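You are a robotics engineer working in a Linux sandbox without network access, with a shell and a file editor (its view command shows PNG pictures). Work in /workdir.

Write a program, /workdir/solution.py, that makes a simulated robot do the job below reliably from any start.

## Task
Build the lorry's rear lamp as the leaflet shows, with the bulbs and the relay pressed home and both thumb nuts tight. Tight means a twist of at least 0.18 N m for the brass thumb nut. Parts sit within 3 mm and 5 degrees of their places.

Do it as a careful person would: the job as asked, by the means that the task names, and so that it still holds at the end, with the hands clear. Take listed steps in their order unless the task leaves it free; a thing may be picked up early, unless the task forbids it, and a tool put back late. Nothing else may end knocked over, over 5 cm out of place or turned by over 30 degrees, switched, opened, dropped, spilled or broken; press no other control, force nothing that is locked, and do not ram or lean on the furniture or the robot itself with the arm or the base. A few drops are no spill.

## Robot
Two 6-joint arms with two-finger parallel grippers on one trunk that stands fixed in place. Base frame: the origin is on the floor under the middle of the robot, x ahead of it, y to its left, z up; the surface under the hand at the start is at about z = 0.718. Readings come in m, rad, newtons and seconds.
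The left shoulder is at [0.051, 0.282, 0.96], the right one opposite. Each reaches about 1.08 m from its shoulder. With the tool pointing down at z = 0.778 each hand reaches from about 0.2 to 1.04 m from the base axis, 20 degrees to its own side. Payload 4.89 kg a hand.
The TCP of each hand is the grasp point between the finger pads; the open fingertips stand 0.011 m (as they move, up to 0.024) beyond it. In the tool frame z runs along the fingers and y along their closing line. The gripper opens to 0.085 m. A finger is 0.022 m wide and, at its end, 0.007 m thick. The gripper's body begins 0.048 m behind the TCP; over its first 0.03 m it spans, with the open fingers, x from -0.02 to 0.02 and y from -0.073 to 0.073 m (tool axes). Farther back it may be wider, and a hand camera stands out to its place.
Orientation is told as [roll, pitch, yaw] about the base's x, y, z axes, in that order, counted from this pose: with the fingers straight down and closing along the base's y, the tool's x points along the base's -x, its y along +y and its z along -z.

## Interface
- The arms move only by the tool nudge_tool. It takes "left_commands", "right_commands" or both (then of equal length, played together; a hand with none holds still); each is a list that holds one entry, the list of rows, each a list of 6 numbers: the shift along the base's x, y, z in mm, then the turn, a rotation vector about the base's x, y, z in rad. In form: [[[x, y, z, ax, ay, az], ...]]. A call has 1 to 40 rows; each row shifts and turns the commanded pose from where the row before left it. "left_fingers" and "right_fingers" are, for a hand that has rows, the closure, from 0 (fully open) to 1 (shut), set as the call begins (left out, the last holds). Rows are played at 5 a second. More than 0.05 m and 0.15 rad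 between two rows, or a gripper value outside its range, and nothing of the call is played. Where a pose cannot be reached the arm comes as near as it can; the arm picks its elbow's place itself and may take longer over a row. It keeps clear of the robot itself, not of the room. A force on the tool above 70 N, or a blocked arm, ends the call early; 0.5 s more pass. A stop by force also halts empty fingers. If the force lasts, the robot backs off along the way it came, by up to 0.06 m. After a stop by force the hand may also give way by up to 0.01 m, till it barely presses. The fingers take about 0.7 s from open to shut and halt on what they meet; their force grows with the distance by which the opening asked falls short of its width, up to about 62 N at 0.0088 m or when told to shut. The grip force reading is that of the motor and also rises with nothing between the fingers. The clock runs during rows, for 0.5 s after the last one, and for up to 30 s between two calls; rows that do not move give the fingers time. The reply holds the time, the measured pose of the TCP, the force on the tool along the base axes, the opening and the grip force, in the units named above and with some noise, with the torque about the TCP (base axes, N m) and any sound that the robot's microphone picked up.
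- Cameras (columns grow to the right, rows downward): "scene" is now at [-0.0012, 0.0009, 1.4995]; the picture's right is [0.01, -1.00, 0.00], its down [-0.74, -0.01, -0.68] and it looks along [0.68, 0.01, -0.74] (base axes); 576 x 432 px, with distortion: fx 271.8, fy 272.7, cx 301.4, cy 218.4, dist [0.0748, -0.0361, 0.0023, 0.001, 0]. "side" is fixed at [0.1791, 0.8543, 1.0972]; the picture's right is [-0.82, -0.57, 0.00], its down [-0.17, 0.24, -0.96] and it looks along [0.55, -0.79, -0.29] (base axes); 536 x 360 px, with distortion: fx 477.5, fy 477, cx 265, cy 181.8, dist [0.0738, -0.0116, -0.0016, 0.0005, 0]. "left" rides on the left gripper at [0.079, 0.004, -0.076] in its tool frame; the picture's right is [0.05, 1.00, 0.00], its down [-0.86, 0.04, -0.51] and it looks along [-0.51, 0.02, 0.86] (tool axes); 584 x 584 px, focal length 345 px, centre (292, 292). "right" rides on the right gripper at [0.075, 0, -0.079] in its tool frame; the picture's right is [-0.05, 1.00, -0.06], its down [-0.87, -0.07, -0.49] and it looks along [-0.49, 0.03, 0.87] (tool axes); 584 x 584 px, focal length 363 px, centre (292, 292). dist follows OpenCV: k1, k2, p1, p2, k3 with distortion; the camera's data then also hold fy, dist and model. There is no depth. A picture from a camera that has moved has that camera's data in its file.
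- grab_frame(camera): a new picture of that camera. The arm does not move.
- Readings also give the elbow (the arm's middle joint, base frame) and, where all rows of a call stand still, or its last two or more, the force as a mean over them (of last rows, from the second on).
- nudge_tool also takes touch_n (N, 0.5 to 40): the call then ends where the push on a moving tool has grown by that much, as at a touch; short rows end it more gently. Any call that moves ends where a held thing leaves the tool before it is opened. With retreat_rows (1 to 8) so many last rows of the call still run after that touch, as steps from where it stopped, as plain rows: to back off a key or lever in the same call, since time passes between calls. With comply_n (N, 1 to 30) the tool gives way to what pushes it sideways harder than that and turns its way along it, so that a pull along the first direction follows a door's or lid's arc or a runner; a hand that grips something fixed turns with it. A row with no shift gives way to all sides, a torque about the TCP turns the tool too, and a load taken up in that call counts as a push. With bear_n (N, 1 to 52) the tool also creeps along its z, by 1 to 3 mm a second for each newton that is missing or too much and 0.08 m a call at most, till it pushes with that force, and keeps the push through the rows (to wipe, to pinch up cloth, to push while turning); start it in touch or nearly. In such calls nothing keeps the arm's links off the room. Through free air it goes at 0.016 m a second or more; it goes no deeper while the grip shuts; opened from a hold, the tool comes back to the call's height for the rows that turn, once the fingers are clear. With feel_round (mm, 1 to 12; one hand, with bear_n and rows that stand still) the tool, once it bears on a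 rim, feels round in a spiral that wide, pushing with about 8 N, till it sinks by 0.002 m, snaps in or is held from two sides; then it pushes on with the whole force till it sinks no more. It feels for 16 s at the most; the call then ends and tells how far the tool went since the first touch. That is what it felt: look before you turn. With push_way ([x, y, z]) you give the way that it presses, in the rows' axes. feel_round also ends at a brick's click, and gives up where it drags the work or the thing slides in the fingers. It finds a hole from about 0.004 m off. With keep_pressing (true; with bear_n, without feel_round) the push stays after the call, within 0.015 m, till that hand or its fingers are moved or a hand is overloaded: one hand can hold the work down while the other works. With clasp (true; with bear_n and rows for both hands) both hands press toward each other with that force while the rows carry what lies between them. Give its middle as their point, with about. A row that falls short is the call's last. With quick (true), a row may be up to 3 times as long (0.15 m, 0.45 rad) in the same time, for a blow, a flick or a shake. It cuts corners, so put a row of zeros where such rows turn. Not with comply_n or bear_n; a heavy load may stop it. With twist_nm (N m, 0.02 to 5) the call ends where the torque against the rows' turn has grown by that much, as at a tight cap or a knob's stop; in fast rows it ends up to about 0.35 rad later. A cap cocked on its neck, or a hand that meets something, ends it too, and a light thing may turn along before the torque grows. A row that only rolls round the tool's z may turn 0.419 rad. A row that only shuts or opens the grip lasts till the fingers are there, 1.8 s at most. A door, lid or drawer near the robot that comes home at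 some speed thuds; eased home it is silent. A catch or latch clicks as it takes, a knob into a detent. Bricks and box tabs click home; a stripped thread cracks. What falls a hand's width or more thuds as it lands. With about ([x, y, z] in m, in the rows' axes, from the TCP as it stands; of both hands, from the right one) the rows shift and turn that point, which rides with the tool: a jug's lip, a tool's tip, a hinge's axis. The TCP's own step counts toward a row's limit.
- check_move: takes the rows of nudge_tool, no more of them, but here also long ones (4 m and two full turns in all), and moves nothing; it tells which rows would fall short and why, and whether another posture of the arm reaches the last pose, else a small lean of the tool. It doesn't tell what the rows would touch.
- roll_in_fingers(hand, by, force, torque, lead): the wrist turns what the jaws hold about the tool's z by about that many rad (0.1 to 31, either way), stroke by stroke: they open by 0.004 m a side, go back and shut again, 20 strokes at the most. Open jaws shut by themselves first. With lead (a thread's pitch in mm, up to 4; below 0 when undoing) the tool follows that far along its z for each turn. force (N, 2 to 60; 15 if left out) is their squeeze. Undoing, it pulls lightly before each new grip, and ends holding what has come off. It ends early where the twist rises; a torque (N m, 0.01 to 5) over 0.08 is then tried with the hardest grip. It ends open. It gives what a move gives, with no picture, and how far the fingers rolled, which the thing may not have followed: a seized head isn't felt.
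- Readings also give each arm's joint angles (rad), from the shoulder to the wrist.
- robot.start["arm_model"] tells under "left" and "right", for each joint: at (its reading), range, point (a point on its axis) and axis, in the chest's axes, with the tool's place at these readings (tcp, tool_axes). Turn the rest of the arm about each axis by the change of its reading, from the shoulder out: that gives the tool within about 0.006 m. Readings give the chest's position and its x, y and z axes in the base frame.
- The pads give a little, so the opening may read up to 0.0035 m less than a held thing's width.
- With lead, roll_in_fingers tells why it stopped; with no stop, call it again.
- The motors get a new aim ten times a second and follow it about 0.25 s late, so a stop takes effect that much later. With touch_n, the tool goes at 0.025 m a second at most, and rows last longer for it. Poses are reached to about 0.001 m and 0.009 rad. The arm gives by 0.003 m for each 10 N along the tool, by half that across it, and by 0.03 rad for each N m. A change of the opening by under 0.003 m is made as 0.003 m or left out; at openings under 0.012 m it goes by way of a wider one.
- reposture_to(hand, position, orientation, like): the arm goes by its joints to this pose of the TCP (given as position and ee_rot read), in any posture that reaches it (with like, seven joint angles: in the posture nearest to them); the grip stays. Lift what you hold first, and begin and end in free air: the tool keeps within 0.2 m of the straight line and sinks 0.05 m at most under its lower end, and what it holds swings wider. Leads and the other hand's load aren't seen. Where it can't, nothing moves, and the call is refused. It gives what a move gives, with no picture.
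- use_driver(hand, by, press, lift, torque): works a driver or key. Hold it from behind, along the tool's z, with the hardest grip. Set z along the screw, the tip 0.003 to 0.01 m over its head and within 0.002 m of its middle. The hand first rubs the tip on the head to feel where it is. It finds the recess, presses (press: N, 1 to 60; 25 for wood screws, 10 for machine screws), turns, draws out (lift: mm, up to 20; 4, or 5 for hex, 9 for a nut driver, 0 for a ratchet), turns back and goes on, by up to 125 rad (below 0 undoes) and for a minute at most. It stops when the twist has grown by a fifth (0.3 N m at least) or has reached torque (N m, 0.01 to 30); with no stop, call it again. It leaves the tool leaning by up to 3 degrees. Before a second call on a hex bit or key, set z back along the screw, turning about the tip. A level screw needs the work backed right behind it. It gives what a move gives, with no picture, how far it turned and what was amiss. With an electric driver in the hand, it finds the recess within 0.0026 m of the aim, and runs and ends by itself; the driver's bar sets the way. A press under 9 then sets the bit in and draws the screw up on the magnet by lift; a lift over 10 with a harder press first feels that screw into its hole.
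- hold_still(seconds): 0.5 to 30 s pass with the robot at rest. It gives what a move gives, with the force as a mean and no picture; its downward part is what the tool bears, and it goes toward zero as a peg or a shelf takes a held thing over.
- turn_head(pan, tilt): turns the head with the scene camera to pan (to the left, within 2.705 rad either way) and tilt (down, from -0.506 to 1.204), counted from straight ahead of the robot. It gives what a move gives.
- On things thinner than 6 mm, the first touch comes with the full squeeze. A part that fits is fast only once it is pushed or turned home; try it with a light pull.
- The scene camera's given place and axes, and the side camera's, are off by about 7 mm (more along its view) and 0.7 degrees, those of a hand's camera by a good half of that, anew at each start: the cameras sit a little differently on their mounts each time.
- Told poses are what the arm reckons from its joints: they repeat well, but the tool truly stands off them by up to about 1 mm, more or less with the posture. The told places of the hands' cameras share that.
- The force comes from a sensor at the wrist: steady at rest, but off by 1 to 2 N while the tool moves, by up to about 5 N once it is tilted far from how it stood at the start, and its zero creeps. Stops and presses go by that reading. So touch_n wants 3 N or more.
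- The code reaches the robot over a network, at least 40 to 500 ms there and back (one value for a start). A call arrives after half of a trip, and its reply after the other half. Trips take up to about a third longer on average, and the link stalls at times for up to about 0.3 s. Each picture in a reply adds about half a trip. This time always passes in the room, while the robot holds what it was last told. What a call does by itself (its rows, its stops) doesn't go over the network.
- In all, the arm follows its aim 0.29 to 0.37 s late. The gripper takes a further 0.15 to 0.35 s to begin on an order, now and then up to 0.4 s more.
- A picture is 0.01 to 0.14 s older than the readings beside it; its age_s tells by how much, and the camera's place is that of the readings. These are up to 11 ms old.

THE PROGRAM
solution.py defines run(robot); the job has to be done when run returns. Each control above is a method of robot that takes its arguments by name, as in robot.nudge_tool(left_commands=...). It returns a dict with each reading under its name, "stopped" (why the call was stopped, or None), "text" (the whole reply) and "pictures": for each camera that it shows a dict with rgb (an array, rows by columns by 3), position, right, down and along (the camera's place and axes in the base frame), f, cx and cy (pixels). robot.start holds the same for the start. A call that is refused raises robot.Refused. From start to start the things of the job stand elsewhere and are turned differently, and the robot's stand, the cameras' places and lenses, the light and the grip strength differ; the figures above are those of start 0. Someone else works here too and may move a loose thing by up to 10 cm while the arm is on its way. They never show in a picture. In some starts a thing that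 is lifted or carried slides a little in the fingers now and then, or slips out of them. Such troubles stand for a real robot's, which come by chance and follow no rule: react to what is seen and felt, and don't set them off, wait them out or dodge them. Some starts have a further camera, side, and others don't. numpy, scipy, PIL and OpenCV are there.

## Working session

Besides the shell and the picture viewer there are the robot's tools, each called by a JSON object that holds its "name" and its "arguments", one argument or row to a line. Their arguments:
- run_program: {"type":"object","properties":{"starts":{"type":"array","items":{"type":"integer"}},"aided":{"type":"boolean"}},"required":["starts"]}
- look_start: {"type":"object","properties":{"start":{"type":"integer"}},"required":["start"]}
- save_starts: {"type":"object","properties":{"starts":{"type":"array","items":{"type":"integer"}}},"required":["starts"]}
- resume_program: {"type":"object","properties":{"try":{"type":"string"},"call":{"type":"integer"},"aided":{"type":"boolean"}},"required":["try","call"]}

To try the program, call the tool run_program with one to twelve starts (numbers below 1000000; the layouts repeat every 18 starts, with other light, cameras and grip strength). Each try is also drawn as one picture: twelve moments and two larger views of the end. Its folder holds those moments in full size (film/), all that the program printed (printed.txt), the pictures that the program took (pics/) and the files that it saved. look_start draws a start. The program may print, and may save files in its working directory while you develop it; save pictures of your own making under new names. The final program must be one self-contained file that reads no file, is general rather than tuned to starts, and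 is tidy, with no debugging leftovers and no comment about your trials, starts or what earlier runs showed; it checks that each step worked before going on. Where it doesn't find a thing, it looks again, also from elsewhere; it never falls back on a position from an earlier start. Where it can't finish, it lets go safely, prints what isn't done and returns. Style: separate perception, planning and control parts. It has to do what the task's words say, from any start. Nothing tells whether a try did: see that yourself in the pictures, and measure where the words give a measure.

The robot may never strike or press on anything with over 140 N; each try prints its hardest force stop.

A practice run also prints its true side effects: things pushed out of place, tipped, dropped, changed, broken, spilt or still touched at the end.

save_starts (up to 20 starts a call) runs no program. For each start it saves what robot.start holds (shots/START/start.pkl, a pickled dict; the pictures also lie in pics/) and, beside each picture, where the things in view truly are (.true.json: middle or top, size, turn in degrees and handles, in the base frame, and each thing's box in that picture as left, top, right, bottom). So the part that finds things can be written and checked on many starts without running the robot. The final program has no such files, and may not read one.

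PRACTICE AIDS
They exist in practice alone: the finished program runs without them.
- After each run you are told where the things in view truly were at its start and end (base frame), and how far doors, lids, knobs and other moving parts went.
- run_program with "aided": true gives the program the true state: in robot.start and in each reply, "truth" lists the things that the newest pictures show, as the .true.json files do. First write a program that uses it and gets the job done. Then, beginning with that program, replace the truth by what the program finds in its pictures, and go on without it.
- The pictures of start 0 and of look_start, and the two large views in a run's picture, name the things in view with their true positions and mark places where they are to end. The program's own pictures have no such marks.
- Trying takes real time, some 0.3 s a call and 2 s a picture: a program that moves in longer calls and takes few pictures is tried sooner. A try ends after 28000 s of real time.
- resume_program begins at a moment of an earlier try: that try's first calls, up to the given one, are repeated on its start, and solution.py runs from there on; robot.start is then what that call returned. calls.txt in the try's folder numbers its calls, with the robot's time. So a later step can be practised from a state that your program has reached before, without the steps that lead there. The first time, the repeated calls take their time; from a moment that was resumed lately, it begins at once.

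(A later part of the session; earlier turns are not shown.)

```bash
cd /workdir && cat src/c_edges.py src/d_site.py
```

```text
# ======================================================================================
# Perception: pictures and the fitting of shapes to their edges
# ======================================================================================

def sample(image, uv):
    """Bilinear look-up at pixel places of any array shape; zero outside the image."""
    places = np.ascontiguousarray(uv, np.float32).reshape(-1, 2)
    count = len(places)
    places = np.pad(places, ((0, -count % 1024 or 1024 * (count == 0)), (0, 0)))
    values = cv2.remap(image, places.reshape(-1, 1024, 2), None, cv2.INTER_LINEAR)
    return values.reshape((-1,) + image.shape[2:])[:count].reshape(np.shape(uv)[:-1] + image.shape[2:])


def blur(image, sigma):
    return cv2.GaussianBlur(image, (0, 0), sigma) if sigma else image


def edge_field(rgb):
    """Sharp edges as (cos 2a, sin 2a) of their normal's angle a, near length 1 whatever their contrast."""
    r, g, b = np.moveaxis(rgb.astype(np.float32), 2, 0)
    xx = xy = yy = 0
    for channel in ((r + g + b) / 3, (r - b) / 2, (2 * g - r - b) / 4):
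        band = blur(channel, 0.9) - 0.8 * blur(channel, 3.0)
        gx, gy = (cv2.Scharr(band, cv2.CV_32F, i, 1 - i) / 32 for i in (1, 0))
        grain = np.hypot(np.percentile(np.hypot(gx, gy)[:len(gx) // 2], 40), 0.15) ** 2
        xx, xy, yy = xx + gx * gx / grain, xy + gx * gy / grain, yy + gy * gy / grain
    strength = (xx + yy).astype(np.float32)
    peak = cv2.dilate(strength, cv2.getStructuringElement(cv2.MORPH_ELLIPSE, (5, 5)))
    return (np.dstack([xx - yy, 2 * xy]) / (peak + 30)[..., None]).astype(np.float32)


class View:
    """One picture with its camera. `clear` is 1 where the hand's own fingers don't hide the room."""

    def __init__(self, picture, mount_error=Pose(), tool=None, opening=None):
        self.rgb = np.ascontiguousarray(picture["rgb"])
        axes = np.array([picture["right"], picture["down"], picture["along"]], float).T
        self.told = Pose(picture["position"], Rotation.from_matrix(axes).as_matrix())
        self.eye = self.told @ mount_error
        self.f = np.array([picture["f"], picture.get("fy", picture["f"])], float)
        self.centre = np.array([picture["cx"], picture["cy"]]) - 0.5
        self.distortion = picture.get("dist")
        self.tool, self.opening = tool, opening
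        self.clear = np.zeros(self.rgb.shape[:2], np.uint8)
        self._edges = {}
        self.mask_hand()

    def mask_hand(self):
        self.clear[3:-3, 3:-3] = 1
        if self.tool is not None:
            for piece in hand_pieces(self.opening):
                self.hide(self.tool.to_world(piece))

    def hide(self, points):
        """Leaves out the part of the picture that the hull of these points covers."""
        points = points[self.depth(points) > 0.01]
        if len(points) > 2:
            hull = cv2.convexHull(np.clip(self.project(points), -9000, 9000).round().astype(np.int32))
            cv2.fillConvexPoly(self.clear, hull, 0)

    def depth(self, points):
        return (points - self.eye.p) @ self.eye.z

    def project(self, points):
        q = self.eye.to_local(points)
        xy = q[..., :2] / np.maximum(q[..., 2:], 1e-4)
        if self.distortion is not None:
            r2 = np.minimum((xy * xy).sum(-1, keepdims=True), 2.5)
            xy = xy * (1 + self.distortion[0] * r2 + self.distortion[1] * r2 * r2)
        return xy * self.f + self.centre

    def sees(self, points):
        return sample(self.clear, self.project(points)) > 0

    def colours(self, points):
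        return sample(self.rgb, self.project(points)).astype(np.float32)

    def edges(self, spread=0.0):
        if spread not in self._edges:
            self._edges[spread] = (blur(self.edges(), spread) * np.float32(np.hypot(1, spread)) if spread
                                   else edge_field(self.rgb))
        return self._edges[spread]


class Outline:
    """The visible edges of a shape in one view: points in the room, their pixels and picture normals."""

    def __init__(self, shape, pose, view, spacing=2.5, whole=False):
        local, along = shape.edge_points(pose, view, spacing)
        points = pose.to_world(local)
        uv = view.project(points)
        tangent = unit(view.project(pose.to_world(local + 1e-4 * along)) - uv)
        keep = np.full(len(uv), True) if whole else sample(view.clear, uv) > 0
        self.view, self.share = view, keep.mean() if len(keep) else 0.0
        self.points, self.uv = points[keep], uv[keep]
        self.normal = tangent[keep][:, ::-1] * [1, -1]
        nx, ny = self.normal.T
        self.code = np.stack([nx * nx - ny * ny, 2 * nx * ny], -1).astype(np.float32)

    def evidence(self, uv, spread=0.0):
        return (sample(self.view.edges(spread), uv) * self.code).sum(-1)

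    def pull(self):
        """Pixels along the normal for each metre that a point moves along the base axes."""
        eye = self.view.eye
        q = eye.to_local(self.points)
        n = self.normal * self.view.f
        return np.column_stack([n, -(n * q[:, :2]).sum(1) / q[:, 2]]) / q[:, 2:] @ eye.R.T


def match(shape, pose, views):
    """How well the pictures' edges bear the shape out, from about 0 to 1."""
    lines = [line for line in (Outline(shape, pose, view) for view in views) if line.share > 0.25]
    if not lines:
        return 0.0
    return float(np.average([line.evidence(line.uv).mean() for line in lines], weights=[line.share for line in lines]))


def scan(shape, pose, views, shifts, spread=1.0, spacing=5.0):
    """The match for each of many small shifts of the pose."""
    total, weight = np.zeros(len(shifts)), np.full(len(shifts), 0.2)
    for view in views:
        line = Outline(shape, pose, view, spacing, whole=True)
        if len(line.uv):
            slopes = np.array([view.project(line.points + MM * axis) - line.uv for axis in np.eye(3)]) / MM
            uv = (shifts.astype(np.float32) @ slopes.reshape(3, -1).astype(np.float32)).reshape(len(shifts), -1, 2)
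            uv += line.uv.astype(np.float32)
            seen = sample(view.clear, uv)
            total += (line.evidence(uv, spread) * seen).mean(1)
            weight += seen.mean(1)
    return total / weight


def freedoms(shifts=(), turns=()):
    """Ways in which a fit may move a pose; each vector's length is how far it is expected to."""
    return np.array([np.r_[v, 0, 0, 0] for v in shifts] + [np.r_[0, 0, 0, v] for v in turns], float).T


def solve_on_edges(lines, jacobian, state, window):
    """One robust step for unknowns with unit priors: each outline point goes to its likeliest edge."""
    offsets = np.arange(-2.5 * window - 1, 2.5 * window + 1.1, 1.0)
    profile = np.hstack([line.evidence(line.uv + offsets[:, None, None] * line.normal) for line in lines]).T
    before, here, after = profile[:, :-2], profile[:, 1:-1], profile[:, 2:]
    height = np.where((here >= before) & (here > after) & (here > 0.1), here, 0)
    place = offsets[1:-1] + np.clip(0.5 * (after - before) / np.maximum(2 * here - before - after, 1e-6), -0.5, 0.5)
    rows, step = np.arange(len(profile)), np.zeros(len(state))
    for width in window * np.array([1.0, 0.8, 0.6, 0.5]):
        miss = place - (jacobian @ step)[:, None]
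        liking = height / (1 + (miss / width) ** 2)
        best = liking.argmax(1)
        weighted = jacobian.T * liking[rows, best] ** 2 / (1 + window ** 2)
        step = np.linalg.solve(weighted @ jacobian + np.eye(len(state)), weighted @ place[rows, best] - state)
    return step


def fit(shape, pose, views, free, windows=(3.0, 2.0, 1.3, 1.0), about=None):
    """Moves the pose within its freedoms until the outline lies on the edges. Gives the pose and its match."""
    start, state = pose, np.zeros(free.shape[1])
    about = pose.to_world(shape.middle) if about is None else about
    for window in windows:
        lines = [line for line in (Outline(shape, pose, view) for view in views) if len(line.uv) > 8]
        if not lines:
            return pose, 0.0
        pulls, points = np.vstack([line.pull() for line in lines]), np.vstack([line.points for line in lines])
        jacobian = np.hstack([pulls, np.cross(points - about - (free @ state)[:3], pulls)]) @ free
        state = state + solve_on_edges(lines, jacobian, state, window)
        twist = free @ state
        pose = start.turned(turn(twist[3:]), about).shifted(twist[:3])
    return pose, match(shape, pose, views)


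def lattice(*reaches):
    """All sums of steps along the given (direction, reach, step) triples."""
    runs = [np.outer(np.arange(-int(reach / step), int(reach / step) + 1) * step, way) for way, reach, step in reaches]
    total = np.zeros((1, 3))
    for run_ in runs:
        total = (total[:, None] + run_[None]).reshape(-1, 3)
    return total


def search(shape, guesses, views, shifts, free, tries=3, spread=1.0, spacing=5.0):
    """Scans round each guess, fits the best few and gives the best pose with its match."""
    peaks = []
    for guess in guesses:
        scores = scan(shape, guess, views, shifts, spread, spacing)
        peaks.append((scores.max(), guess.shifted(shifts[scores.argmax()])))
    peaks.sort(key=lambda peak: -peak[0])
    fits = [fit(shape, pose, views, free(pose) if callable(free) else free) for _, pose in peaks[:tries]]
    return max(fits, key=lambda found: found[1])


# ======================================================================================
# Perception: the housing, and the hand cameras' true mounts
# ======================================================================================

def floor_grid(frame, xs, ys, step):
    """Points of a level grid in a frame, as an image with the frame's y along its rows."""
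    x, y = np.meshgrid(np.arange(*xs, step), np.arange(*ys, step))
    return frame.to_world(np.stack([x, y, np.zeros_like(x)], -1))


def spot_housing(view, height):
    """The dark housing on its wooden board in a wide picture: a rough pose and how well it matches."""
    step, best = 0.004, (None, -1.0)
    local = floor_grid(Pose(), (-0.42, 0.42), (-0.14, 0.2), step) / (0.97 * MM)

    def within(box):
        return ((local[..., :2] > [box[0][0], box[1][0]]) & (local[..., :2] < [box[0][1], box[1][1]])).all(-1)

    pattern = np.dstack([within(BOARD) & ~within(PLATE), ~within(PLATE)]).astype(np.float32)
    for yaw in np.arange(-120, -59, 1.5) * DEG:
        frame = Pose((0.7, 0, height), turn(EZ * yaw))
        grid = floor_grid(frame, (-0.8, 0.8), (-0.45, 0.5), step)
        red, green, blue = np.moveaxis(np.log(view.colours(grid) + 25), 2, 0)
        warm = np.clip(2 * (red - blue - np.median(red - blue)), 0, 1)
        light = np.clip(1 + 2 * (green - np.median(green)), 0, 1)
        scores = cv2.matchTemplate(np.dstack([warm, light]), pattern, cv2.TM_CCOEFF_NORMED)
        _, score, _, (column, row) = cv2.minMaxLoc(scores)
        if score > best[1]:
            best = Pose(grid[row, column] + frame.R @ [0.42, 0.14, 0], frame.R), score
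    return best


def housing_in(view, kit, guess, reach):
    """The housing as one picture alone shows it."""
    ray = unit(guess.p - view.eye.p)
    guesses = [guess.turned(turn(EZ * yaw * DEG)).shifted(ray * depth * MM)
               for yaw in (-3, -1.5, 0, 1.5, 3) for depth in range(-30, 31, 6)]
    shifts = lattice((guess.x, reach, 2.5 * MM), (guess.y, reach, 2.5 * MM))
    pose, _ = search(kit.housing, guesses, [view], shifts, freedoms(0.02 * np.eye(3), 0.03 * np.eye(3)),
                     spread=2.5, spacing=12)
    return fit(kit.housing, pose, [view], freedoms(0.02 * np.eye(3), 0.03 * np.eye(3)))


def calibrate(views, guess):
    """Finds the one camera mount, housing pose and kit scale that explain all pictures of the housing.

    Gives the mount's error, the pose, the scale and each picture's match.
    """
    kit = Kit(0.97)
    sigma = np.r_[[0.01] * 3, [0.02] * 3, [0.1] * 3, 0.2, 0.1]

    def unpack(state):
        v = state * sigma
        return Pose(v[:3], turn(v[3:6])), guess.turned(turn(EZ * v[9])).shifted(v[6:9]), kit.scale * (1 + v[10])

    def misses(state, lines, drawn):
        mount, pose, scale = unpack(state)
        for view in views:
            view.eye = view.told @ mount
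        return np.concatenate([((line.view.project(pose.to_world(points * scale)) - line.uv) * line.normal).sum(1)
                               for line, points in zip(lines, drawn)])

    alone = [(view, *housing_in(view, kit, guess, 0.04)) for view in views]
    alone = [(Outline(kit.housing, pose, view, 10), pose) for view, pose, score in alone if score > 0.4]
    if len(alone) < 4:
        return Pose(), guess, kit.scale, np.zeros(len(views))
    drawn = [pose.to_local(line.points) / kit.scale for line, pose in alone]
    state = np.zeros(len(sigma))
    for loss in ("soft_l1", "cauchy"):
        state = optimize.least_squares(misses, state, args=([line for line, _ in alone], drawn), loss=loss).x
    for window in (3.0, 2.0, 1.3, 1.0, None):
        mount, pose, scale = unpack(state)
        shape = Kit(scale).housing
        for view in views:
            view.eye = view.told @ mount
            view.mask_hand()
        if window:
            lines = [Outline(shape, pose, view) for view in views]
            drawn = [pose.to_local(line.points) / scale for line in lines]
            jacobian = np.column_stack([misses(state + 1e-4 * way, lines, drawn) / 1e-4 for way in np.eye(len(state))])
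            state = state + solve_on_edges(lines, jacobian, state, window)
    return mount, pose, scale, np.array([match(shape, pose, [view]) for view in views])


class Site:
    """The table as far as it is known: the housing on its board, the things round it and the kit's parts."""

    def __init__(self, frame, kit):
        self.frame, self.kit, self.parts, self.others = frame, kit, [], []
        solids = [Solid.box(box, kit.mm) for box in [TABLE, BOARD, PLATE, RACK, POCKET_BLOCK, RELAY_BLOCK] + RIBS]
        solids += [Solid.cylinder(10.4, (0, SOCKET_TOP), kit.mm, at) for at in SOCKETS]
        solids += [Solid.cylinder(3, (0, STUD_TOP), kit.mm, at) for at in STUDS]
        self.fixed = [solid.placed(frame) for solid in solids]

    def at(self, x, y, z=None):
        """The pose at these millimetres of the housing's drawing; without z, on the surface there."""
        return Pose(self.frame.to_world(np.r_[x, y, self.level(x, y) if z is None else z] * self.kit.mm), self.frame.R)

    def drawn(self, points):
        return self.frame.to_local(points) / self.kit.mm

    @staticmethod
    def level(x, y):
        return max(zs[1] for xs, ys, zs in (TABLE, BOARD, PLATE) if xs[0] < x < xs[1] and ys[0] < y < ys[1])

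    def floor(self, point):
        """The point of the table, the board or the housing's plate under this one."""
        return self.at(*self.drawn(point)[:2]).p

    def obstacles(self, without=None):
        return Obstacles(self.fixed + self.others + [solid for part in self.parts if part is not without
                                                     for solid in part.solids()])


def find_leaflet(site, views):
    """The leaflet on its stand behind the board, as a solid."""
    sheet = Shape(MM, [], [(oblong(0, 150, 210, 150, 0), EZ)], (0, 100, 0))
    foot = site.at(0, BOARD[1][1] + 30)
    guesses = [foot @ Pose(R=turn(EZ * yaw * DEG) @ turn(EX * 60 * DEG)) for yaw in range(-8, 9)]
    free = freedoms([0.01 * EX, 0.01 * EY], [0.02 * EZ])
    pose, _ = search(sheet, guesses, views, lattice((foot.x, 0.08, 0.004), (foot.y, 0.04, 0.003)), free, 3, 2.0, 15)
    return Solid.box(((-215, 215), (-10, 310), (-200, 5)), MM).placed(pose)


def find_cloth(site, view):
    """The teal cloth that lies beside the board, as solids."""
    step = 0.01
    grid = floor_grid(site.at(0, 0, TABLE[2][1]), (-0.8, 0.8), (-0.35, 0.4), step)
    red, green, blue = np.moveaxis(np.log(view.colours(grid + 0.015 * EZ) + 10), 2, 0)
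    teal = (green - red - np.median(green - red) > 0.25) & (np.abs(green - blue - np.median(green - blue)) < 0.25)
    teal = ndimage.binary_opening(teal, iterations=2)
    solids = []
    for inset, height in ((0, 0.03), (2, 0.07)):
        core = ndimage.distance_transform_edt(teal) > inset + 1
        rim = grid[core & ~ndimage.binary_erosion(core)]
        solids += [Solid.cylinder(0.015, (0, height), 1).placed(Pose(point)) for point in rim[::2]]
    return solids
```

```bash
cd /workdir && cat src/e_parts.py src/g_reach.py
```

```text
# ======================================================================================
# Perception: the loose parts
# ======================================================================================

class Part:
    """One part of the kit: its kind, where it is (None while that isn't known) and the views that show it there."""

    def __init__(self, kind, colour=None):
        self.kind, self.colour = kind, colour
        self.pose, self.views, self.seated = None, [], False

    middle = property(lambda self: self.kind.middle(self.pose))

    def solids(self):
        return [solid.placed(self.pose, 0 if self.seated else MM) for solid in self.kind.body] if self.pose else []


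def best_views(views, point, count, obstacles=None):
    """Those views that show this point, the nearest and steepest first."""
    def shows(view):
        if view.depth(point) < 0.05 or not view.sees(point):
            return False
        sight = point + np.arange(0.012, 0.16, 0.008)[:, None] * unit(view.eye.p - point)
        return obstacles is None or obstacles.distances(sight).min() > 0

    def remoteness(view):
        return norm(view.eye.p - point) / max(unit(view.eye.p - point)[2], 0.05)

    return list(itertools.islice(filter(shows, sorted(views, key=remoteness)), count))


def colour_of(kind, pose, views):
    """The name of the colour that a part at this pose shows."""
    points = kind.middle(pose) + lattice(*[(axis, 0.007, 0.003) for axis in (EX, EY, EZ)])
    pixels = np.vstack([view.colours(points)[view.sees(points)] for view in views] + [np.zeros((1, 3))])
    hue, saturation, _ = cv2.cvtColor(np.float32([[np.median(pixels, axis=0)]]), cv2.COLOR_RGB2HSV)[0, 0]
    if saturation < 0.4:
        return "white"
    return "blue" if 190 < hue < 270 else "amber" if 17 < hue < 70 else "red" if not 17 < hue < 330 else "other"


def along_stripes(kit, pose, views, turns):
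    """Turns a bulb about its globe until its axis runs along the streaks of light on its cap."""
    across, up = np.meshgrid(np.arange(-6.5, 6.6, 0.25), np.arange(4, 16.1, 0.25))
    turns, start, state = np.array(turns).T, pose, np.zeros(len(turns))
    for _ in range(3):
        normal, right = np.eye(len(state)), -state
        for view in views:
            front = unit(np.cross(pose.z, np.cross(view.eye.p - pose.p, pose.z)))
            side = np.cross(front, pose.z)
            points = pose.p + kit.mm * np.dstack([across, np.sqrt(7.6 ** 2 - across ** 2), up]) @ [side, front, pose.z]
            if view.sees(points).all() and unit(view.eye.p - pose.p) @ pose.z < 0.85:
                rise, slope = (g[3:-3, 3:-3] for g in np.gradient(blur(view.colours(points).mean(2), 1.5)))
                skew = -(rise * slope).sum() / ((slope * slope).sum() + 1)
                weight = min(60 * (slope * slope).sum() / (((rise + skew * slope) ** 2).sum() + 1), 4000)
                effect = front @ turns
                normal, right = normal + weight * np.outer(effect, effect), right + weight * skew * effect
        state = state + np.linalg.solve(normal, right)
        pose = start.turned(turn(turns @ state), kit.bulb.middle(start))
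    return pose


def tumbling(kind, pose):
    """The axes about which a part's turning shows."""
    return [pose.x, pose.y] if kind.is_round else [pose.x, pose.y, pose.z]


def fit_part(kit, kind, pose, views, shifts, turns):
    pose, score = fit(kind.shape, pose, views, freedoms(shifts, turns))
    if kind is kit.bulb and len(turns):
        pose, _ = fit(kit.globe, along_stripes(kit, pose, views, turns), views, freedoms(shifts), (2.0, 1.3, 1.0))
    return pose, score


def refine(site, kind, pose, views):
    """Fits a part from a near guess; where it is all but flat on the surface, it is taken to be so."""
    kit = site.kit
    pose, score = fit_part(kit, kind, pose, views, 0.005 * np.eye(3), [0.15 * axis for axis in tumbling(kind, pose)])
    if kind.is_round:
        tilt = min(kind.tilts, key=lambda t: abs(t * DEG - angle_between(pose.z, EZ))) * DEG
        onto = swing(pose.z, heading(bearing(pose.z)) * np.sin(tilt) + EZ * np.cos(tilt))
    else:
        onto = swing(max(np.vstack([pose.R.T, -pose.R.T]), key=lambda axis: axis[2]), EZ)
    level = kind.resting(onto @ pose.R, site.floor(kind.middle(pose)))
    if norm(rotvec_of(onto)) < 12 * DEG and norm(kind.middle(level) - kind.middle(pose)) < 6 * MM:
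        turns = [] if kind.is_round and abs(level.z[2]) > 0.99 else [0.15 * EZ]
        level, level_score = fit_part(kit, kind, level, views, [0.004 * EX, 0.004 * EY], turns)
        if level_score > 0.88 * score:
            return level, level_score
    return pose, score


def pin_down(site, kind, guess, views):
    """Fits a part from a rough guess, also where it leans on an edge. Gives its pose and match."""
    about = kind.middle(guess)
    leans = [] if kind is site.kit.bezel else [heading(angle) * 14 * DEG for angle in np.arange(8) * np.pi / 4]
    if kind is site.kit.bulb:
        leans = [EZ * yaw * DEG + guess.y * pitch * DEG for yaw in range(-180, 180, 20) for pitch in (0,)]
    guesses = [guess] + [guess.turned(turn(lean), about) for lean in leans]
    ray = unit(views[0].eye.p - about)
    shifts = lattice((EX, 4.6 * MM, 1.5 * MM), (EY, 4.6 * MM, 1.5 * MM), (ray, 0.0121, 0.003))
    pose, _ = search(kind.shape, guesses, views, shifts,
                     lambda at: freedoms(0.004 * np.eye(3), [0.15 * axis for axis in tumbling(kind, at)]))
    return refine(site, kind, pose, views)


def sightings(site, kind, views, tiles, guesses):
    """Rough poses at which the pictures may show a part of this kind, the likeliest first."""
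    shifts = lattice((site.frame.x, 0.049, 0.003), (site.frame.y, 0.049, 0.003))
    side, found = round(len(shifts) ** 0.5), []
    for tile in tiles:
        shown = best_views(views, tile, 2)
        poses = [guess.shifted(tile) for guess in guesses]
        scores = np.array([scan(kind.shape, pose, shown, shifts, 1.8, 7.0) for pose in poses])
        best = scores.max(0)
        peaks = ndimage.maximum_filter(best.reshape(side, side), 11).ravel() == best
        found += [(best[i], poses[scores[:, i].argmax()].shifted(shifts[i])) for i in np.flatnonzero(peaks & (best > 0.08))]
    return sorted(found, key=lambda sighting: -sighting[0])


def find_parts(site, parts, views, tiles, tilts):
    """Searches the tiles for these parts, all of one kind, and notes where they are."""
    kind, obstacles, spots, fits = parts[0].kind, site.obstacles(), [], []
    raised = EZ * (RIBS[0][2][1] - BOARD[2][1]) * site.kit.mm * (kind is site.kit.bezel)
    for _, guess in sightings(site, kind, views, tiles, [rest.shifted(raised) for rest in kind.rests(tilts)]):
        spot = kind.middle(guess)
        if obstacles.distances(spot[None])[0] < 0 or any(norm(flat(spot - other)) < 0.012 for other in spots):
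            continue
        shown = best_views(views, spot, 4, obstacles)
        if shown and any(part.colour in (None, colour_of(kind, guess, shown)) for part in parts):
            spots.append(spot)
            fits.append((*pin_down(site, kind, guess, shown), shown))
            if len(fits) > 2 * len(parts) + 2:
                break
    global FITS; FITS = fits
    for pose, score, shown in sorted(fits, key=lambda found: -found[1]):
        colour = colour_of(kind, pose, shown)
        part = next((part for part in parts if not part.pose and part.colour in (None, colour)), None)
        if part and score > 0.25 and site.obstacles().distances(kind.middle(pose)[None])[0] > 0:
            part.pose, part.views = pose, shown


# ======================================================================================
# Planning: what an arm reaches, and what is in its way
# ======================================================================================

OPEN = 0.085


class Arm:
    """The links of one arm, measured off the robot's own model of it."""

    def __init__(self, model, chest):
        point, axis = chest.to_world(model["point"]), np.array(model["axis"]) @ chest.R.T
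        self.shoulder = point[0]
        self.length = sum(norm(np.cross(point[j] - point[i], axis[1])) for i, j in ((1, 3), (3, 4)))
        self.offset = (point[5] - point[0]) @ axis[1]
        self.wrist = norm(np.cross(point[6] - point[5], axis[6]))
        self.hand = norm(np.cross(chest.to_world(model["tcp"]) - point[5], axis[5]))
        self.roll_limit = model["range"][6][1]
        self.outward = EY * np.sign(self.shoulder[1])

    def wrist_axes(self, p, z):
        """The normal of the arm's plane, and the way from the first wrist joint to the tool's axis."""
        out = flat(p - self.hand * z - self.shoulder)
        normal = heading(bearing(out) + np.arccos(np.clip(self.offset / norm(out), -1, 1)))
        return normal, unit(np.cross(z, normal))

    def roll(self, tool):
        back = -self.wrist_axes(tool.p, tool.z)[1]
        return float(np.arctan2(np.cross(back, tool.x) @ tool.z, back @ tool.x))

    def pose(self, p, z, roll):
        x = turn(z * roll) @ -self.wrist_axes(p, z)[1]
        return Pose(p, np.column_stack([x, np.cross(z, x), z]))

    def spare(self, tool):
        """How much farther the arm could stretch at this pose; below zero where it is out of reach."""
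        normal, ahead = self.wrist_axes(tool.p, tool.z)
        span = tool.p - self.hand * tool.z - self.wrist * ahead - self.offset * normal - self.shoulder
        if abs(self.roll(tool)) > self.roll_limit - 0.2 or abs(normal @ tool.z) > 0.9:
            return -1.0
        return min(self.length - 0.012 - norm(span), norm(flat(span)) - 0.12)

    def balls(self, tool):
        """The wrist and the forearm's end as rows of x, y, z, radius."""
        normal, ahead = self.wrist_axes(tool.p, tool.z)
        joint = tool.p - self.hand * tool.z - self.wrist * ahead
        centres = [joint + ahead * k for k in (-0.02, 0.04)] + [joint - self.offset * normal * k for k in (0.4, 0.8, 1.1)]
        return np.column_stack([centres, np.full(len(centres), 0.048)])

    def between(self, a, b, stride, swivel=0.12):
        """Poses from a to b, no farther apart than stride and swivel, along which the wrist never winds up."""
        rolls, tilt = (self.roll(a), self.roll(b)), rotvec_of(swing(a.z, b.z))
        sweep = angle_between(self.wrist_axes(a.p, a.z)[0], self.wrist_axes(b.p, b.z)[0])
        count = int(max(norm(b.p - a.p) / stride, (abs(rolls[1] - rolls[0]) + 1.5 * norm(tilt) + sweep) / swivel)) + 1
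        return [self.pose(a.p + t * (b.p - a.p), turn(t * tilt) @ a.z, rolls[0] + t * (rolls[1] - rolls[0]))
                for t in np.arange(1, count + 1) / count]


@functools.lru_cache(None)
def hand_balls(opening_mm):
    """The hand as rows of x, y, z, radius in tool axes: points on the fingers, balls in its body and camera."""
    sections = finger_sections(opening_mm * MM)
    at = np.r_[0, 1, 1.25, 1.5, 1.75, 2, 3, 4, 4.25, 4.5, 4.75, 5]
    slices = np.column_stack([np.interp(at, np.arange(len(sections)), column) for column in sections.T])
    rows = [(half * i, side * y, z, 0) for z, half, inner, outer in slices
            for i in (-1, -0.5, 0, 0.5, 1) for y in (inner, outer) for side in (1, -1)]
    rows += [(0, y, -0.068, 0.02) for y in (-0.02, 0, 0.02)]
    rows += [(0, 0, z, 0.044) for z in np.arange(-0.125, -0.28, -0.035)]
    rows += [(x, y, -0.1, 0.023) for x in (0.082, 0.05, -0.04) for y in (-0.008, 0.008)]
    return np.array(rows)


def room_for(arm, tool, opening, obstacles, load=None):
    """The least gap between the obstacles and the wrist, the hand and its load (points in tool axes)."""
    balls = hand_balls(round(opening / MM))
    if load is not None:
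        balls = np.vstack([balls, np.pad(load, ((0, 0), (0, 1)))])
    balls = np.vstack([np.column_stack([tool.to_world(balls[:, :3]), balls[:, 3]]), arm.balls(tool)])
    return float((obstacles.distances(balls[:, :3]) - balls[:, 3]).min())


def route(arm, start, goal, obstacles, opening, load=None):
    """Corners of a way up from the start, across and down to the goal: the lowest one that is clear."""
    def gap(tool):
        return room_for(arm, tool, opening, obstacles, load) if arm.spare(tool) > -0.01 else -1.0

    def raised(tool, height):
        up = tool.shifted(EZ * max(height - tool.p[2], 0))
        return up.shifted(unit(flat(arm.shoulder - up.p)) * np.clip(-1.3 * arm.spare(up), 0, 0.06))

    wanted, best = min(0.025, 0.9 * gap(start), 0.9 * gap(goal)), (-np.inf, None)
    for drawn_in, rise in itertools.product((0, 0.12), (0, 0.025, 0.05, 0.08, 0.12, 0.18)):
        height = max(start.p[2], goal.p[2]) + rise
        corners = [raised(start, height), raised(goal, height), goal]
        if drawn_in:
            corners[1:1] = [corner.shifted(-drawn_in * EX) for corner in corners[:2]]
        least = np.inf
        for a, b in zip([start] + corners, corners):
            least = min([least] + [gap(tool) for tool in arm.between(a, b, 0.025, 0.25)])
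        if least >= wanted:
            return corners
        if least > best[0]:
            best = least, corners
    return best[1]
```

```bash
cd /workdir && cat src/h_plans.py src/k_control.py dev/e7.py dev/logger.py dev/mk.sh dev/lib.py
```

```text
# ======================================================================================
# Planning: views, grips and where to put things
# ======================================================================================

def plan_view(arm, camera, obstacles, target, distance, yaw, tilt=(0, 0, 0), row=-0.25):
    """A tool pose from which the hand's camera sees the target, as near to this yaw and tilt as can be."""
    to_tool = -(unit(camera.R @ [0, row, 1]) * distance + camera.p)
    sideways = np.cross(unit(flat(target - arm.shoulder)), EZ)
    choices = itertools.product((0, 8, 16, 24, 32, 40, 50), (0, 20, -20, 40, -40, 65, -65, 90, -90, 130, -130))
    for lean, spin in sorted(choices, key=lambda choice: 2 * choice[0] + abs(choice[1])):
        R = turn(sideways * lean * DEG) @ turn(EZ * (yaw + spin * DEG)) @ turn(tilt) @ TOOL_DOWN
        tool = Pose(target + R @ to_tool, R)
        sight = np.linspace(target, tool.to_world(camera.p), 20)[7:]
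        if arm.spare(tool) > 0 and room_for(arm, tool, OPEN, obstacles) > 0.02 and obstacles.distances(sight).min() > 0.008:
            return tool
    return None


# ======================================================================================
# Control
# ======================================================================================

TOOL_DOWN = np.diag([-1.0, 1.0, -1.0])
REST = np.zeros(6)


class Hand:
    """Moves one arm, works its fingers and takes its pictures."""

    def __init__(self, robot, side, readings):
        self.robot, self.side, self.readings = robot, side, readings
        self.arm = Arm(readings["arm_model"][side], Pose(readings["chest position"], np.array(readings["chest axes"]).T))
        self.mount_error, self.bias = Pose(), np.zeros(3)
        self.aim = self.tool
        self.camera = self.tool.inverse() @ View(readings["pictures"][side]).told

    def reading(self, name):
        return np.array(self.readings[f"{self.side}_{name}"])

    @property
    def tool(self):
        axes = Rotation.from_euler("xyz", self.reading("ee_rot")).as_matrix() @ TOOL_DOWN
        return Pose(self.reading("position") + self.bias, axes)

    opening = property(lambda self: float(self.reading("opening")))
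    force = property(lambda self: self.reading("wrist_force"))
    torque = property(lambda self: self.reading("wrist_torque"))

    def call(self, control, **arguments):
        """Runs one of the robot's controls. Gives why it stopped early, or None."""
        reply = getattr(self.robot, control)(**arguments)
        self.readings.update(reply)
        return reply["stopped"]

    def play(self, rows, opening=None, **how):
        if opening is not None:
            how[f"{self.side}_fingers"] = float(np.clip(1 - opening / OPEN, 0, 1))
        return self.call("nudge_tool", **{f"{self.side}_commands": [np.array(rows, float).tolist()]}, **how)

    def move(self, corners, stride=0.04, rest=0, **how):
        """Goes through the corners. Gives why it stopped early, or None."""
        poses = [self.aim]
        for corner in corners:
            if norm(corner.p - poses[-1].p) + norm(corner.R - poses[-1].R) > 1e-6:
                poses += self.arm.between(poses[-1], corner, stride, 0.3 if how.get("quick") else 0.13)
        rows = [np.r_[(b.p - a.p) / MM, rotvec_of(b.R @ a.R.T)] for a, b in zip(poses, poses[1:])] + [REST] * rest
        for first in range(0, len(rows), 40):
            stopped = self.play(rows[first:first + 40], **how)
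            if stopped:
                self.aim = self.tool
                return stopped
        self.aim = poses[-1]
        return None

    def shift(self, by, **how):
        return self.move([self.aim.shifted(by)], **how)

    def settle(self, within=0.6 * MM):
        """Trims the arm until it stands at its aim."""
        for gain in (1.0, 0.7, 0.5):
            miss, skew = self.aim.p - self.tool.p, rotvec_of(self.aim.R @ self.tool.R.T)
            if norm(miss) < within and norm(skew) < 0.008:
                return
            row = gain * np.r_[miss / MM, skew]
            self.play([row / max(1, norm(miss) / 0.04, norm(skew) / 0.12), REST])

    def set_fingers(self, opening):
        self.play([REST] * 2, opening)
        self.play([REST])

    def look(self):
        picture = self.robot.grab_frame(camera=self.side)["pictures"][self.side]
        return View(dict(picture, position=picture["position"] + self.bias), self.mount_error, self.tool, self.opening)
def run(robot):
    robot=Logged(robot); rd=dict(robot.start)
    L,R=hands=[Hand(robot,h,rd) for h in ('left','right')]
    S,sc=spot_housing(View(rd['pictures']['scene']),0.74); mm=0.97*MM
    def obst(S): return Obstacles([Solid(S,((-900,900),(-900,900),(-100,25)),mm),Solid(Pose(S.to_world([0,0.2,-0.023]),S.R@turn(-EX*30*DEG)),((-.25,.25),(0,.05),(0,.32)))])
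    ob=obst(S)
    def go(h,T,rest=2):
        h.move(route(h.arm,h.aim,T,ob,OPEN),stride=0.05,rest=rest,quick=True)
        log('miss',(h.tool.p-T.p)*1000,rotvec_of(h.tool.R@T.R.T)/DEG)
    def park(h): go(h,Pose([0.45,0.5*h.arm.outward[1],1.0],TOOL_DOWN),0)
    def look(h,tag,target,dist,yaw,tilt=(0,0,0),row=-0.25,rest=2):
        T=plan_view(h.arm,h.camera,ob,target,dist,yaw*DEG,np.array(tilt)*DEG,row)
        if T is None: log('NOVIEW',tag); return
        go(h,T,rest); v=h.look(); log('VIEW',robot.n,tag); return v
    truth={}
    park(R)
    for h in hands:
        sg=h.arm.outward[1]
        vs=[look(h,'cal',S.p+[0,0.02*sg,0],d,y*sg,t,r) for y,t,d,r in [(0,(0,0,0),.3,0),(0,(0,-22,0),.25,-.25),(0,(-25*sg,0,0),.25,-.25),(0,(0,0,0),.21,-.45),(-80,(0,0,0),.27,-.25),(-150,(0,0,0),.25,-.25),(-40,(0,15,0),.25,-.25),(70,(0,0,0),.25,-.25)]]
        h.mount_error,S,scale,q=calibrate([v for v in vs if v],S); ob=obst(S)
        log('CAL',h.side,list(map(float,np.r_[h.mount_error.p,rotvec_of(h.mount_error.R),S.p,bearing(S.x),scale].round(6))),q)
        for xx,yy in [(0.03,-0.17),(0.33,-0.12),(0.33,0.08),(0.33,0.28)]:
            look(h,'survey',S.to_world([-sg*xx,yy,-0.015]),0.35,0,(0,15,0),-0.2,rest=1)
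            for t in robot.truth:
                if any(k in t['name'] for k in ('reflector','bulb','lens','nut','relay','bezel')): truth[t['name'],tuple(np.round(t['centre'],2))]=t
        mine=[t for t in truth.values() if S.to_local(t['centre'])[0]*sg<0]
        for i,t in enumerate(sorted(mine,key=lambda t:-t['centre'][0])):
            c=np.array(t['centre']); d=0.26 if 'bezel' in t['name'] else 0.18
            for yaw,tilt in [(-30,(0,0,0)),(45,(0,-15,0))][::1 if i%2 else -1]:
                look(h,'close %s %s'%(t['name'].replace(' ','_'),','.join(map(str,t['centre']))),c,d if yaw<0 else d+0.03,yaw*sg,tilt,-0.3,rest=1)
        if h is L: park(h)
    park(R); robot.grab_frame(camera='scene')


import pickle as _pk
np.set_printoptions(precision=2,suppress=True,linewidth=220)
_LOG=open('log.txt','w')
def log(*a): print(*a,file=_LOG,flush=True)
class Logged:
    def __init__(s,r):
        s.r=r; s.Refused=r.Refused; s.n=0; s.f=open('calls.pkl','wb'); s.start=r.start; s.truth=r.start.get('truth'); s.dump('start',{},r.start)
    def dump(s,name,kw,rep):
        rep=dict(rep)
        if rep.get('pictures'): rep['pictures']={c:dict(p,rgb=cv2.imencode('.png',np.ascontiguousarray(p['rgb']))[1]) for c,p in rep['pictures'].items()}
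        _pk.dump((name,kw,rep),s.f); s.f.flush()
    def __getattr__(s,name):
        def f(**kw):
            rep=getattr(s.r,name)(**kw); s.n+=1; s.dump(name,kw,rep)
            if name=='grab_frame': s.truth=rep.get('truth')
            h=kw.get('hand') or ('left' if 'left_commands' in kw else 'right' if 'right_commands' in kw else None)
            o={k:(round(v,3) if isinstance(v,float) else v) for k,v in kw.items() if 'commands' not in k and k!='hand'}
            t='  #%d %s %s'%(s.n,name[:5],o or '')
            if h and h+'_position' in rep:
                if h+'_commands' in kw: t+=' %drows'%len(kw[h+'_commands'][0])
                ex={k:v for k,v in rep.items() if not k.startswith(('left','right','chest','head','time','stopped','text','pictures','truth'))}
                t+=' %s t%.0f p%s r%s F%s T%s op%.1f g%.0f %s %s'%(h[0],rep['time'],np.array(rep[h+'_position'])*1000,np.round(np.array(rep[h+'_ee_rot'])/DEG,1),np.array(rep[h+'_wrist_force']),np.array(rep[h+'_wrist_torque']),rep[h+'_opening']*1000,rep[h+'_gripper_force'],ex or '',(rep['stopped'] or '').replace("; the commanded pose now lies on the row's line, as far along as the tool got",''))
            log(' '.join(t.split()))
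            return rep
        return f
cd /workdir; cat src/[a-y]_*.py dev/logger.py dev/cals.txt dev/x.py dev/$1.py > solution.py; python3 -m py_compile solution.py
import glob,pickle,sys,os
for _f in sorted(glob.glob('/workdir/src/[a-y]_*.py')): exec(compile(open(_f).read(),_f,'exec'))
np.set_printoptions(precision=2,suppress=True,linewidth=200)
R0=np.diag([-1.,1.,-1.])
CAL=pickle.load(open('/workdir/dev/cal.pkl','rb'))
def mount(e): return Pose(e[:3]*1e-3,turn(e[3:6]*1e-3))
def load(f,h,m=Pose()):
    d=pickle.load(open(f,'rb')); l=d['last']
    v=View(d['pic'],m,Pose(l[h+'_position'],Rotation.from_euler('xyz',l[h+'_ee_rot']).as_matrix()@R0),l[h+'_opening']); v.d=d
    return v
def draw(view,items,zoom=3,size=None,label='',mask=False):
    """crop round first item with outline dots"""
    lines=[Outline(s,p,view,5) for s,p in items]
    uv=np.vstack([l.uv for l in lines]+[view.project(items[0][1].p)[None]]); c=(uv.min(0)+uv.max(0))/2; r=np.ptp(uv,axis=0).max()/2*1.15+8
    W=size or int(2*r*zoom); z=W/(2*r)
    M=np.array([[z,0,W/2-c[0]*z],[0,z,W/2-c[1]*z]]); src=view.rgb[:,:,::-1].copy()
    if mask: src[...,2]=np.where(view.clear>0,src[...,2],np.minimum(src[...,2].astype(int)+50,255))
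    im=cv2.warpAffine(src,M,(W,W),flags=cv2.INTER_CUBIC)
    for l in lines:
        for p,e in zip(l.uv,l.evidence(l.uv)):
            q=(M@np.r_[p,1]*16).round().astype(int); cv2.circle(im,tuple(q),18,(0,255,0) if e>0.4 else (255,0,255),-1,cv2.LINE_AA,4)
    cv2.putText(im,label,(3,14),0,.5,(0,255,255),1,cv2.LINE_AA)
    return im
def sheet(ims,cols,out='/workdir/pics/m.png'):
    ims=list(ims); H=max(i.shape[0] for i in ims);W=max(i.shape[1] for i in ims)
    ims=[cv2.copyMakeBorder(i,0,H-i.shape[0],0,W-i.shape[1],cv2.BORDER_CONSTANT) for i in ims]
    while len(ims)%cols: ims.append(np.zeros_like(ims[0]))
    cv2.imwrite(out,np.vstack([np.hstack(ims[i:i+cols]) for i in range(0,len(ims),cols)]))
def calls(run):
    out=[]; f=open('/workdir/runs/%s/calls.pkl'%run,'rb')
    while True:
        try: out.append(pickle.load(f))
        except EOFError: return out
def unpic(p): return dict(p,rgb=cv2.imdecode(p['rgb'],1))
exec(open('/workdir/dev/cals.txt').read())
def cal(s,h):
    c=np.array(CALS[s,h]); return Pose(c[:3],turn(c[3:6])),Pose(c[6:9],turn(EZ*c[9])),Kit(c[10])
def views_of(run,mounts=None):
    s=int(run.split('start')[1]); rd={}; out={}
    for i,(n,kw,rep) in enumerate(calls(run)):
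        if n!='grab_frame': rd.update(rep)
        elif kw['camera'] in ('left','right'):
            h=kw['camera']; m=mounts[h] if mounts else cal(s,h)[0]
            v=View(unpic(rep['pictures'][h]),m,Pose(rd[h+'_position'],Rotation.from_euler('xyz',rd[h+'_ee_rot']).as_matrix()@R0),rd[h+'_opening']); v.truth=rep.get('truth'); v.side=h; v.n=i; out[i]=v
    return out
def crop(v,c,r,W=300):
    uv=v.project(np.array(c)); k=r*v.f[0]/v.depth(np.array(c)); z=W/2/k
    return cv2.warpAffine(v.rgb[:,:,::-1].copy(),np.array([[z,0,W/2-uv[0]*z],[0,z,W/2-uv[1]*z]]),(W,W),flags=cv2.INTER_CUBIC)
def dataset(run):
    L=open('/workdir/runs/%s/log.txt'%run).read().split('\n'); C={}
    for l in L:
        if l.startswith('CAL'): c=np.array(eval(l[l.index('['):l.index(']')+1])); C[l.split()[1]]=(Pose(c[:3],turn(c[3:6])),Pose(c[6:9],turn(EZ*c[9])),c[10])
    V=views_of(run,{h:c[0] for h,c in C.items()}); T={}
    for l in L:
        if l.startswith('VIEW'): w=l.split(); V[int(w[1])].tag=w[2:]
    for v in V.values():
        for t in v.truth:
            if any(k in t['name'] for k in ('reflector','bulb','lens','nut','relay','bezel','leaflet','housing')) and not any(norm(np.array(t['centre'])-u['centre'])<0.004 for u in T.values()): T[len(T)]=t
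    return list(V.values()),C,list(T.values())
def ds(s):
    run=[os.path.basename(os.path.dirname(f)) for f in glob.glob('/workdir/runs/*_start%d/cal2.pkl'%s)][0]
    V,_,T=dataset(run); C=pickle.load(open('/workdir/runs/%s/cal2.pkl'%run,'rb'))
    S=Pose((C['left'][2]+C['right'][2])/2,C['left'][3])
    for v in V:
        c=C[v.side]; v.told=v.told.shifted(S.p-c[2]); v.tool=v.tool.shifted(S.p-c[2]); v.eye=v.told@Pose(c[0],c[1]); v.mask_hand()
    return V,S,Kit((C['left'][4]+C['right'][4])/2),T
def closeups(V,t): return [v for v in V if v.tag[0]=='close' and norm(np.array(eval(v.tag[2]))-t['centre'])<0.004]
```

```bash
cd /workdir && cat dev/x.py dev/t8.py dev/mkds.py dev/fake.py dump.py dev/sh.py dev/lg.sh; python3 dump.py 0 | head -40
```

```text
class X:
    def __init__(s,robot,start):
        s.robot=robot=Logged(robot); rd=dict(robot.start)
        if 'arm_model' not in rd: rd['arm_model']=ARM_MODEL
        if 'left' not in (rd.get('pictures') or {}) or 'right' not in rd['pictures']:
            rd.update(robot.hold_still(seconds=0.5)); rd['pictures']={h:robot.grab_frame(camera=h)['pictures'][h] for h in ('left','right')}
        s.L,s.R=s.hands=[Hand(robot,h,rd) for h in ('left','right')]
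        for h in s.hands:
            c=np.array(CALS[start,h.side]); h.mount_error=Pose(c[:3],turn(c[3:6])); h.site=Pose(c[6:9],turn(EZ*c[9])); s.kit=Kit(c[10])
        s.mm=mm=s.kit.mm; S=s.L.site
        s.ob=Obstacles([Solid(S,b,mm) for b in (BOARD,RACK,POCKET_BLOCK,((-165,165),(-66,66),(-15,27)),((-900,900),(-900,900),(-100,-24)))]+[Solid(Pose(S.to_world([0,0.22,-0.023]),S.R@turn(-EX*30*DEG)),((-.24,.24),(0,.02),(0,.3)))])
    def go(s,h,goal,z=0.86,settle=True):
        a=h.aim; z=max(z,a.p[2],goal.p[2])
        r=h.move([Pose(np.r_[a.p[:2],z],a.R),Pose(np.r_[goal.p[:2],z],goal.R),goal],rest=2)
        if settle and not r: h.settle()
    def park(s,h): s.go(h,Pose([0.45,0.5*h.arm.outward[1],1.0],TOOL_DOWN),settle=False)
    def view(s,h,target,dist,yaw=0,pitch=0,pix=(0,-0.3)):
        R=turn(EZ*yaw*DEG)@turn(EY*pitch*DEG)@TOOL_DOWN
        d=unit(R@h.camera.R@np.array([pix[0],pix[1],1.]))
        s.go(h,Pose(target-d*dist-R@h.camera.p,R),settle=False)
        return h.look()
    def true(s,name,near):
        ts=[t for t in s.robot.truth if name in t['name']]
        return min(ts,key=lambda t:norm(np.array(t['centre'])-near)) if ts else None
    def tell(s,name,near):
        t=s.true(name,near); log('TRUTH',name,t and (t['centre'],t['yaw'],t['tilt'],t['foot_top_z'],'local',s.L.site.to_local(t['centre'])/s.mm))
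    def at(s,h,x,y,z): return Pose(h.site.to_world(np.array([x,y,z])*s.mm),h.site.R)
def grip_pose(phi,beta,height,width,depth,side=0):
    R=turn(EZ*phi)@turn(EY*beta)@TOOL_DOWN
    return Pose(EZ*height-R[:,2]*(fingertip(width)-depth)-R[:,0]*side,R)
def show(P): return '%s z%s'%(P.p*1000,P.z.round(3)*100)
def bulb_fit(kit,c,views):
    gs=[]
    for a in np.arange(0,360,15)*DEG:
        R=turn(EZ*a)@turn(EY*80*DEG); gs.append(Pose(c-R[:,2]*23.5*kit.mm,R))
    P,sc=search(kit.bulb,gs,views,lattice((EX,.004,.001),(EY,.004,.001)),freedoms([.003*EX,.003*EY,.001*EZ],[0.1*EZ]))
    a=bearing(P.z)
    for k in range(2):
        P=along_stripes(kit,P,views,[0.1*EZ])
        P,sc=fit(kit.globe,P,views,freedoms([.002*EX,.002*EY,.001*EZ]))
    return P,sc,a/DEG
exec(open('/workdir/dev/lib.py').read())
import time
for s in map(int,sys.argv[1:]):
    V,S,kit,T=ds(s); site=Site(S,kit); vs=[v for v in V if v.tag[0]!='close']; t0=time.time()
    site.others=[find_leaflet(site,vs[::3])]
    tiles=[site.at(x,y).p for x in range(-495,500,90) for y in range(-300,420,90) if not (abs(x)<160 and y>250)]
    for kind,n,cols,mid in ((kit.bezel,'bezel',[None],5),(kit.lens,'lens',LENS_COLOURS,28),(kit.reflector,'reflector',[None]*3,13),(kit.relay,'relay',['blue'],9.5),(kit.nut,'nut',[None]*2,7.5),(kit.bulb,'bulb',[None]*3,23.5)):
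        parts=[Part(kind,c) for c in cols]; site.parts+=parts
        find_parts(site,parts,vs,tiles if n!='bezel' else [site.at(0,155).p],kind.tilts[:1]); out=[]
        for P,sc,sh in sorted(FITS,key=lambda f:-f[1]):
            m=P.to_world([0,0,mid*kit.mm]); t=min([t for t in T],key=lambda t:norm(flat(m-t['centre']))); d=norm(m-t['centre'])
            tag=t['name'].split()[-1][:4] if d<0.03 else '(%d,%d)'%tuple(site.drawn(m)[:2]); took='+' if any(p.pose is P for p in parts) else ''
            if n in t['name'] and d<0.02: out.append('%s[%.2f v%d e%.1f t%d/%d]'%(took,sc,len(sh),d*1000,round(angle_between(P.z,EZ)/DEG),t['tilt']))
            elif len(out)<len(parts)+2: out.append('%s%s %.2f v%d'%(took,tag,sc,len(sh)))
        print(s,n,' '.join(out))
    print(round(time.time()-t0,1))
exec(open('/workdir/dev/lib.py').read())
for run in sys.argv[1:]:
    V,C,T=dataset(run); out={}
    for h in ('left','right'):
        vs=[v for v in V if v.side==h and v.tag[0] in('cal','survey')][:11]
        m,P,sc,q=calibrate(vs,C[h][1]); out[h]=(m.p,m.R,P.p,P.R,sc)
    pickle.dump(out,open('/workdir/runs/%s/cal2.pkl'%run,'wb'))
# dry run of solution.py with an ideal kinematic robot and stale pictures (catches crashes only)
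import sys,os,pickle,json,numpy as np
from scipy.spatial.transform import Rotation as Rt
s=int(sys.argv[1]); st=pickle.load(open(f'/workdir/shots/{s}/start.pkl','rb'))
truth=json.load(open(f'/workdir/shots/{s}/pics/000_scene.true.json'))['things']
class Fake:
    class Refused(Exception): pass
    def __init__(f): f.start=dict(st,truth=truth); f.r={k:v for k,v in st.items() if k not in('pictures','arm_model')}; f.pics=0
    def nudge_tool(f,**kw):
        for h in ('left','right'):
            if h+'_commands' in kw:
                rows=np.array(kw[h+'_commands'][0]); k=3 if kw.get('quick') else 1
                assert len(rows)<=40 and np.linalg.norm(rows[:,:3],axis=1).max()<=50*k and np.linalg.norm(rows[:,3:],axis=1).max()<=.15*k
                R=Rt.from_euler('xyz',f.r[h+'_ee_rot'])
                for r in rows: R=Rt.from_rotvec(r[3:])*R
                f.r[h+'_ee_rot']=list(R.as_euler('xyz')); f.r[h+'_position']=list(np.array(f.r[h+'_position'])+rows[:,:3].sum(0)/1000); f.r['time']+=len(rows)*.2+.8
                if h+'_fingers' in kw: f.r[h+'_opening']=.085*(1-kw[h+'_fingers'])
        return dict(f.r)
    def grab_frame(f,camera): f.pics+=1; return dict(pictures={camera:st['pictures'][camera]},truth=truth)
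os.makedirs('/tmp/fk',exist_ok=True); os.chdir('/tmp/fk'); g={}
exec(compile(open('/workdir/solution.py').read(),'/workdir/solution.py','exec'),g); r=Fake(); g['run'](r); print('time',r.r['time'],'pics',r.pics)
import json,sys,pickle
for s in map(int,sys.argv[1:]):
    seen={}
    for c in ['scene','side','left','right']:
        try: d=json.load(open(f'shots/{s}/pics/000_{c}.true.json'))
        except: continue
        for t in d['things']:
            seen[(t['name'],tuple(t.get('centre',t.get('top',[0]))))]=t
    st=pickle.load(open(f'shots/{s}/start.pkl','rb'))
    print('== start',s, st['left_position'],st['left_ee_rot'],st['right_position'],st['right_ee_rot'],st['head pan, tilt'],st['chest position'])
    for k in sorted(seen):
        t=seen[k]
        print('  ',k[0],k[1],t.get('size'),'yaw',t.get('yaw'),'tilt',t.get('tilt'),t.get('foot_top_z'),[x for x in t if x not in ('name','centre','size','yaw','tilt','foot_top_z','box')] or '')
exec(open('/workdir/dev/lib.py').read())
run=os.path.basename(sorted(glob.glob('/workdir/runs/'+sys.argv[1]+'*'))[-1]); C=calls(run); cols=int(sys.argv[2]); W=int(sys.argv[3]); ims=[]
for a in sys.argv[4:] or [str(i) for i,c in enumerate(C) if c[0]=='grab_frame']:
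    n,*c=a.split(':'); im=unpic(list(C[int(n)][2]['pictures'].values())[0])['rgb'][:,:,::-1]
    if c: x,y,r=map(int,c[0].split(',')); im=im[max(y-r,0):y+r,max(x-r,0):x+r]
    im=cv2.resize(im,(W,W*im.shape[0]//im.shape[1]),interpolation=cv2.INTER_AREA if W<im.shape[1] else cv2.INTER_CUBIC); cv2.putText(im,n,(3,14),0,.5,(0,255,255),1); ims.append(im)
sheet(ims,cols)
cd /workdir; R=$(ls -d runs/$1* | tail -1); grep -v -E "(nudge +[0-9]+rows.*F\[ ?-?[01]\.[0-9]? +-?[01]\.[0-9]? +-?[01]\..* g[0-9]+$|grab_)" $R/log.txt | sed -e 's/the force on the tool changed by as much as was asked/TOUCH/; s/; the commanded pose is now the measured one//; s/stopped in row/@/; s/(left hand)//; s/(right hand)//' | cut -c1-${2:-300}
== start 0 [0.677, 0.2448, 1.0402] [0.0, 0.0, 0.0] [0.6937, -0.2509, 0.9804] [0.0, 0.0, -0.002] [0.01, 0.829] [0.0001, 0.0001, 0.9599]
   amber lamp lens (0.709, -0.231, 0.753) [0.06, 0.06, 0.053] yaw 52.0 tilt 0 [0.727, 0.78] 
   brass thumb nut (0.6, 0.041, 0.725) [0.025, 0.025, 0.014] yaw -36.0 tilt 0 [0.718, 0.732] 
   brass thumb nut (0.831, -0.253, 0.734) [0.025, 0.025, 0.014] yaw 45.0 tilt 0 [0.727, 0.741] 
   chrome lamp bezel (0.885, 0.019, 0.741) [0.304, 0.068, 0.009] yaw -85.0 tilt 0 [0.736, 0.746] 
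   flasher relay (0.957, -0.391, 0.731) [0.027, 0.027, 0.039] yaw -53.0 tilt 90 [0.718, 0.745] 
   lamp bulb (0.548, 0.291, 0.728) [0.025, 0.025, 0.045] yaw -22.0 tilt 81 [0.71, 0.747] 
   lamp bulb (0.739, 0.274, 0.737) [0.025, 0.025, 0.045] yaw 150.0 tilt 80 [0.718, 0.756] 
   lamp bulb (0.919, 0.302, 0.728) [0.025, 0.025, 0.045] yaw -42.0 tilt 80 [0.71, 0.747] 
   lamp kit board (0.788, 0.01, 0.73) [0.74, 0.285, 0.024] yaw -85.0 tilt 0 [0.718, 0.742] 
   lamp reflector (0.588, 0.426, 0.73) [0.047, 0.047, 0.025] yaw -58.0 tilt 0 [0.718, 0.743] 
   lamp reflector (0.616, 0.201, 0.736) [0.047, 0.047, 0.025] yaw -85.0 tilt 15 [0.718, 0.754] 
   lamp reflector (0.844, 0.259, 0.739) [0.047, 0.047, 0.025] yaw -158.0 tilt 0 [0.727, 0.751] 
   rear lamp housing (0.737, 0.006, 0.747) [0.313, 0.125, 0.04] yaw -85.0 tilt 0 [0.727, 0.767] 
   red lamp lens (0.826, -0.382, 0.749) [0.06, 0.06, 0.053] yaw 133.0 tilt 10 [0.716, 0.783] 
   teal bike shorts (0.799, -0.562, 0.751) None yaw None tilt None None ['corners', 'top_z', 'own_corners', 'lies_open', 'neck']
   white lamp lens (0.535, -0.123, 0.745) [0.06, 0.06, 0.053] yaw 85.0 tilt 0 [0.718, 0.771] 
```

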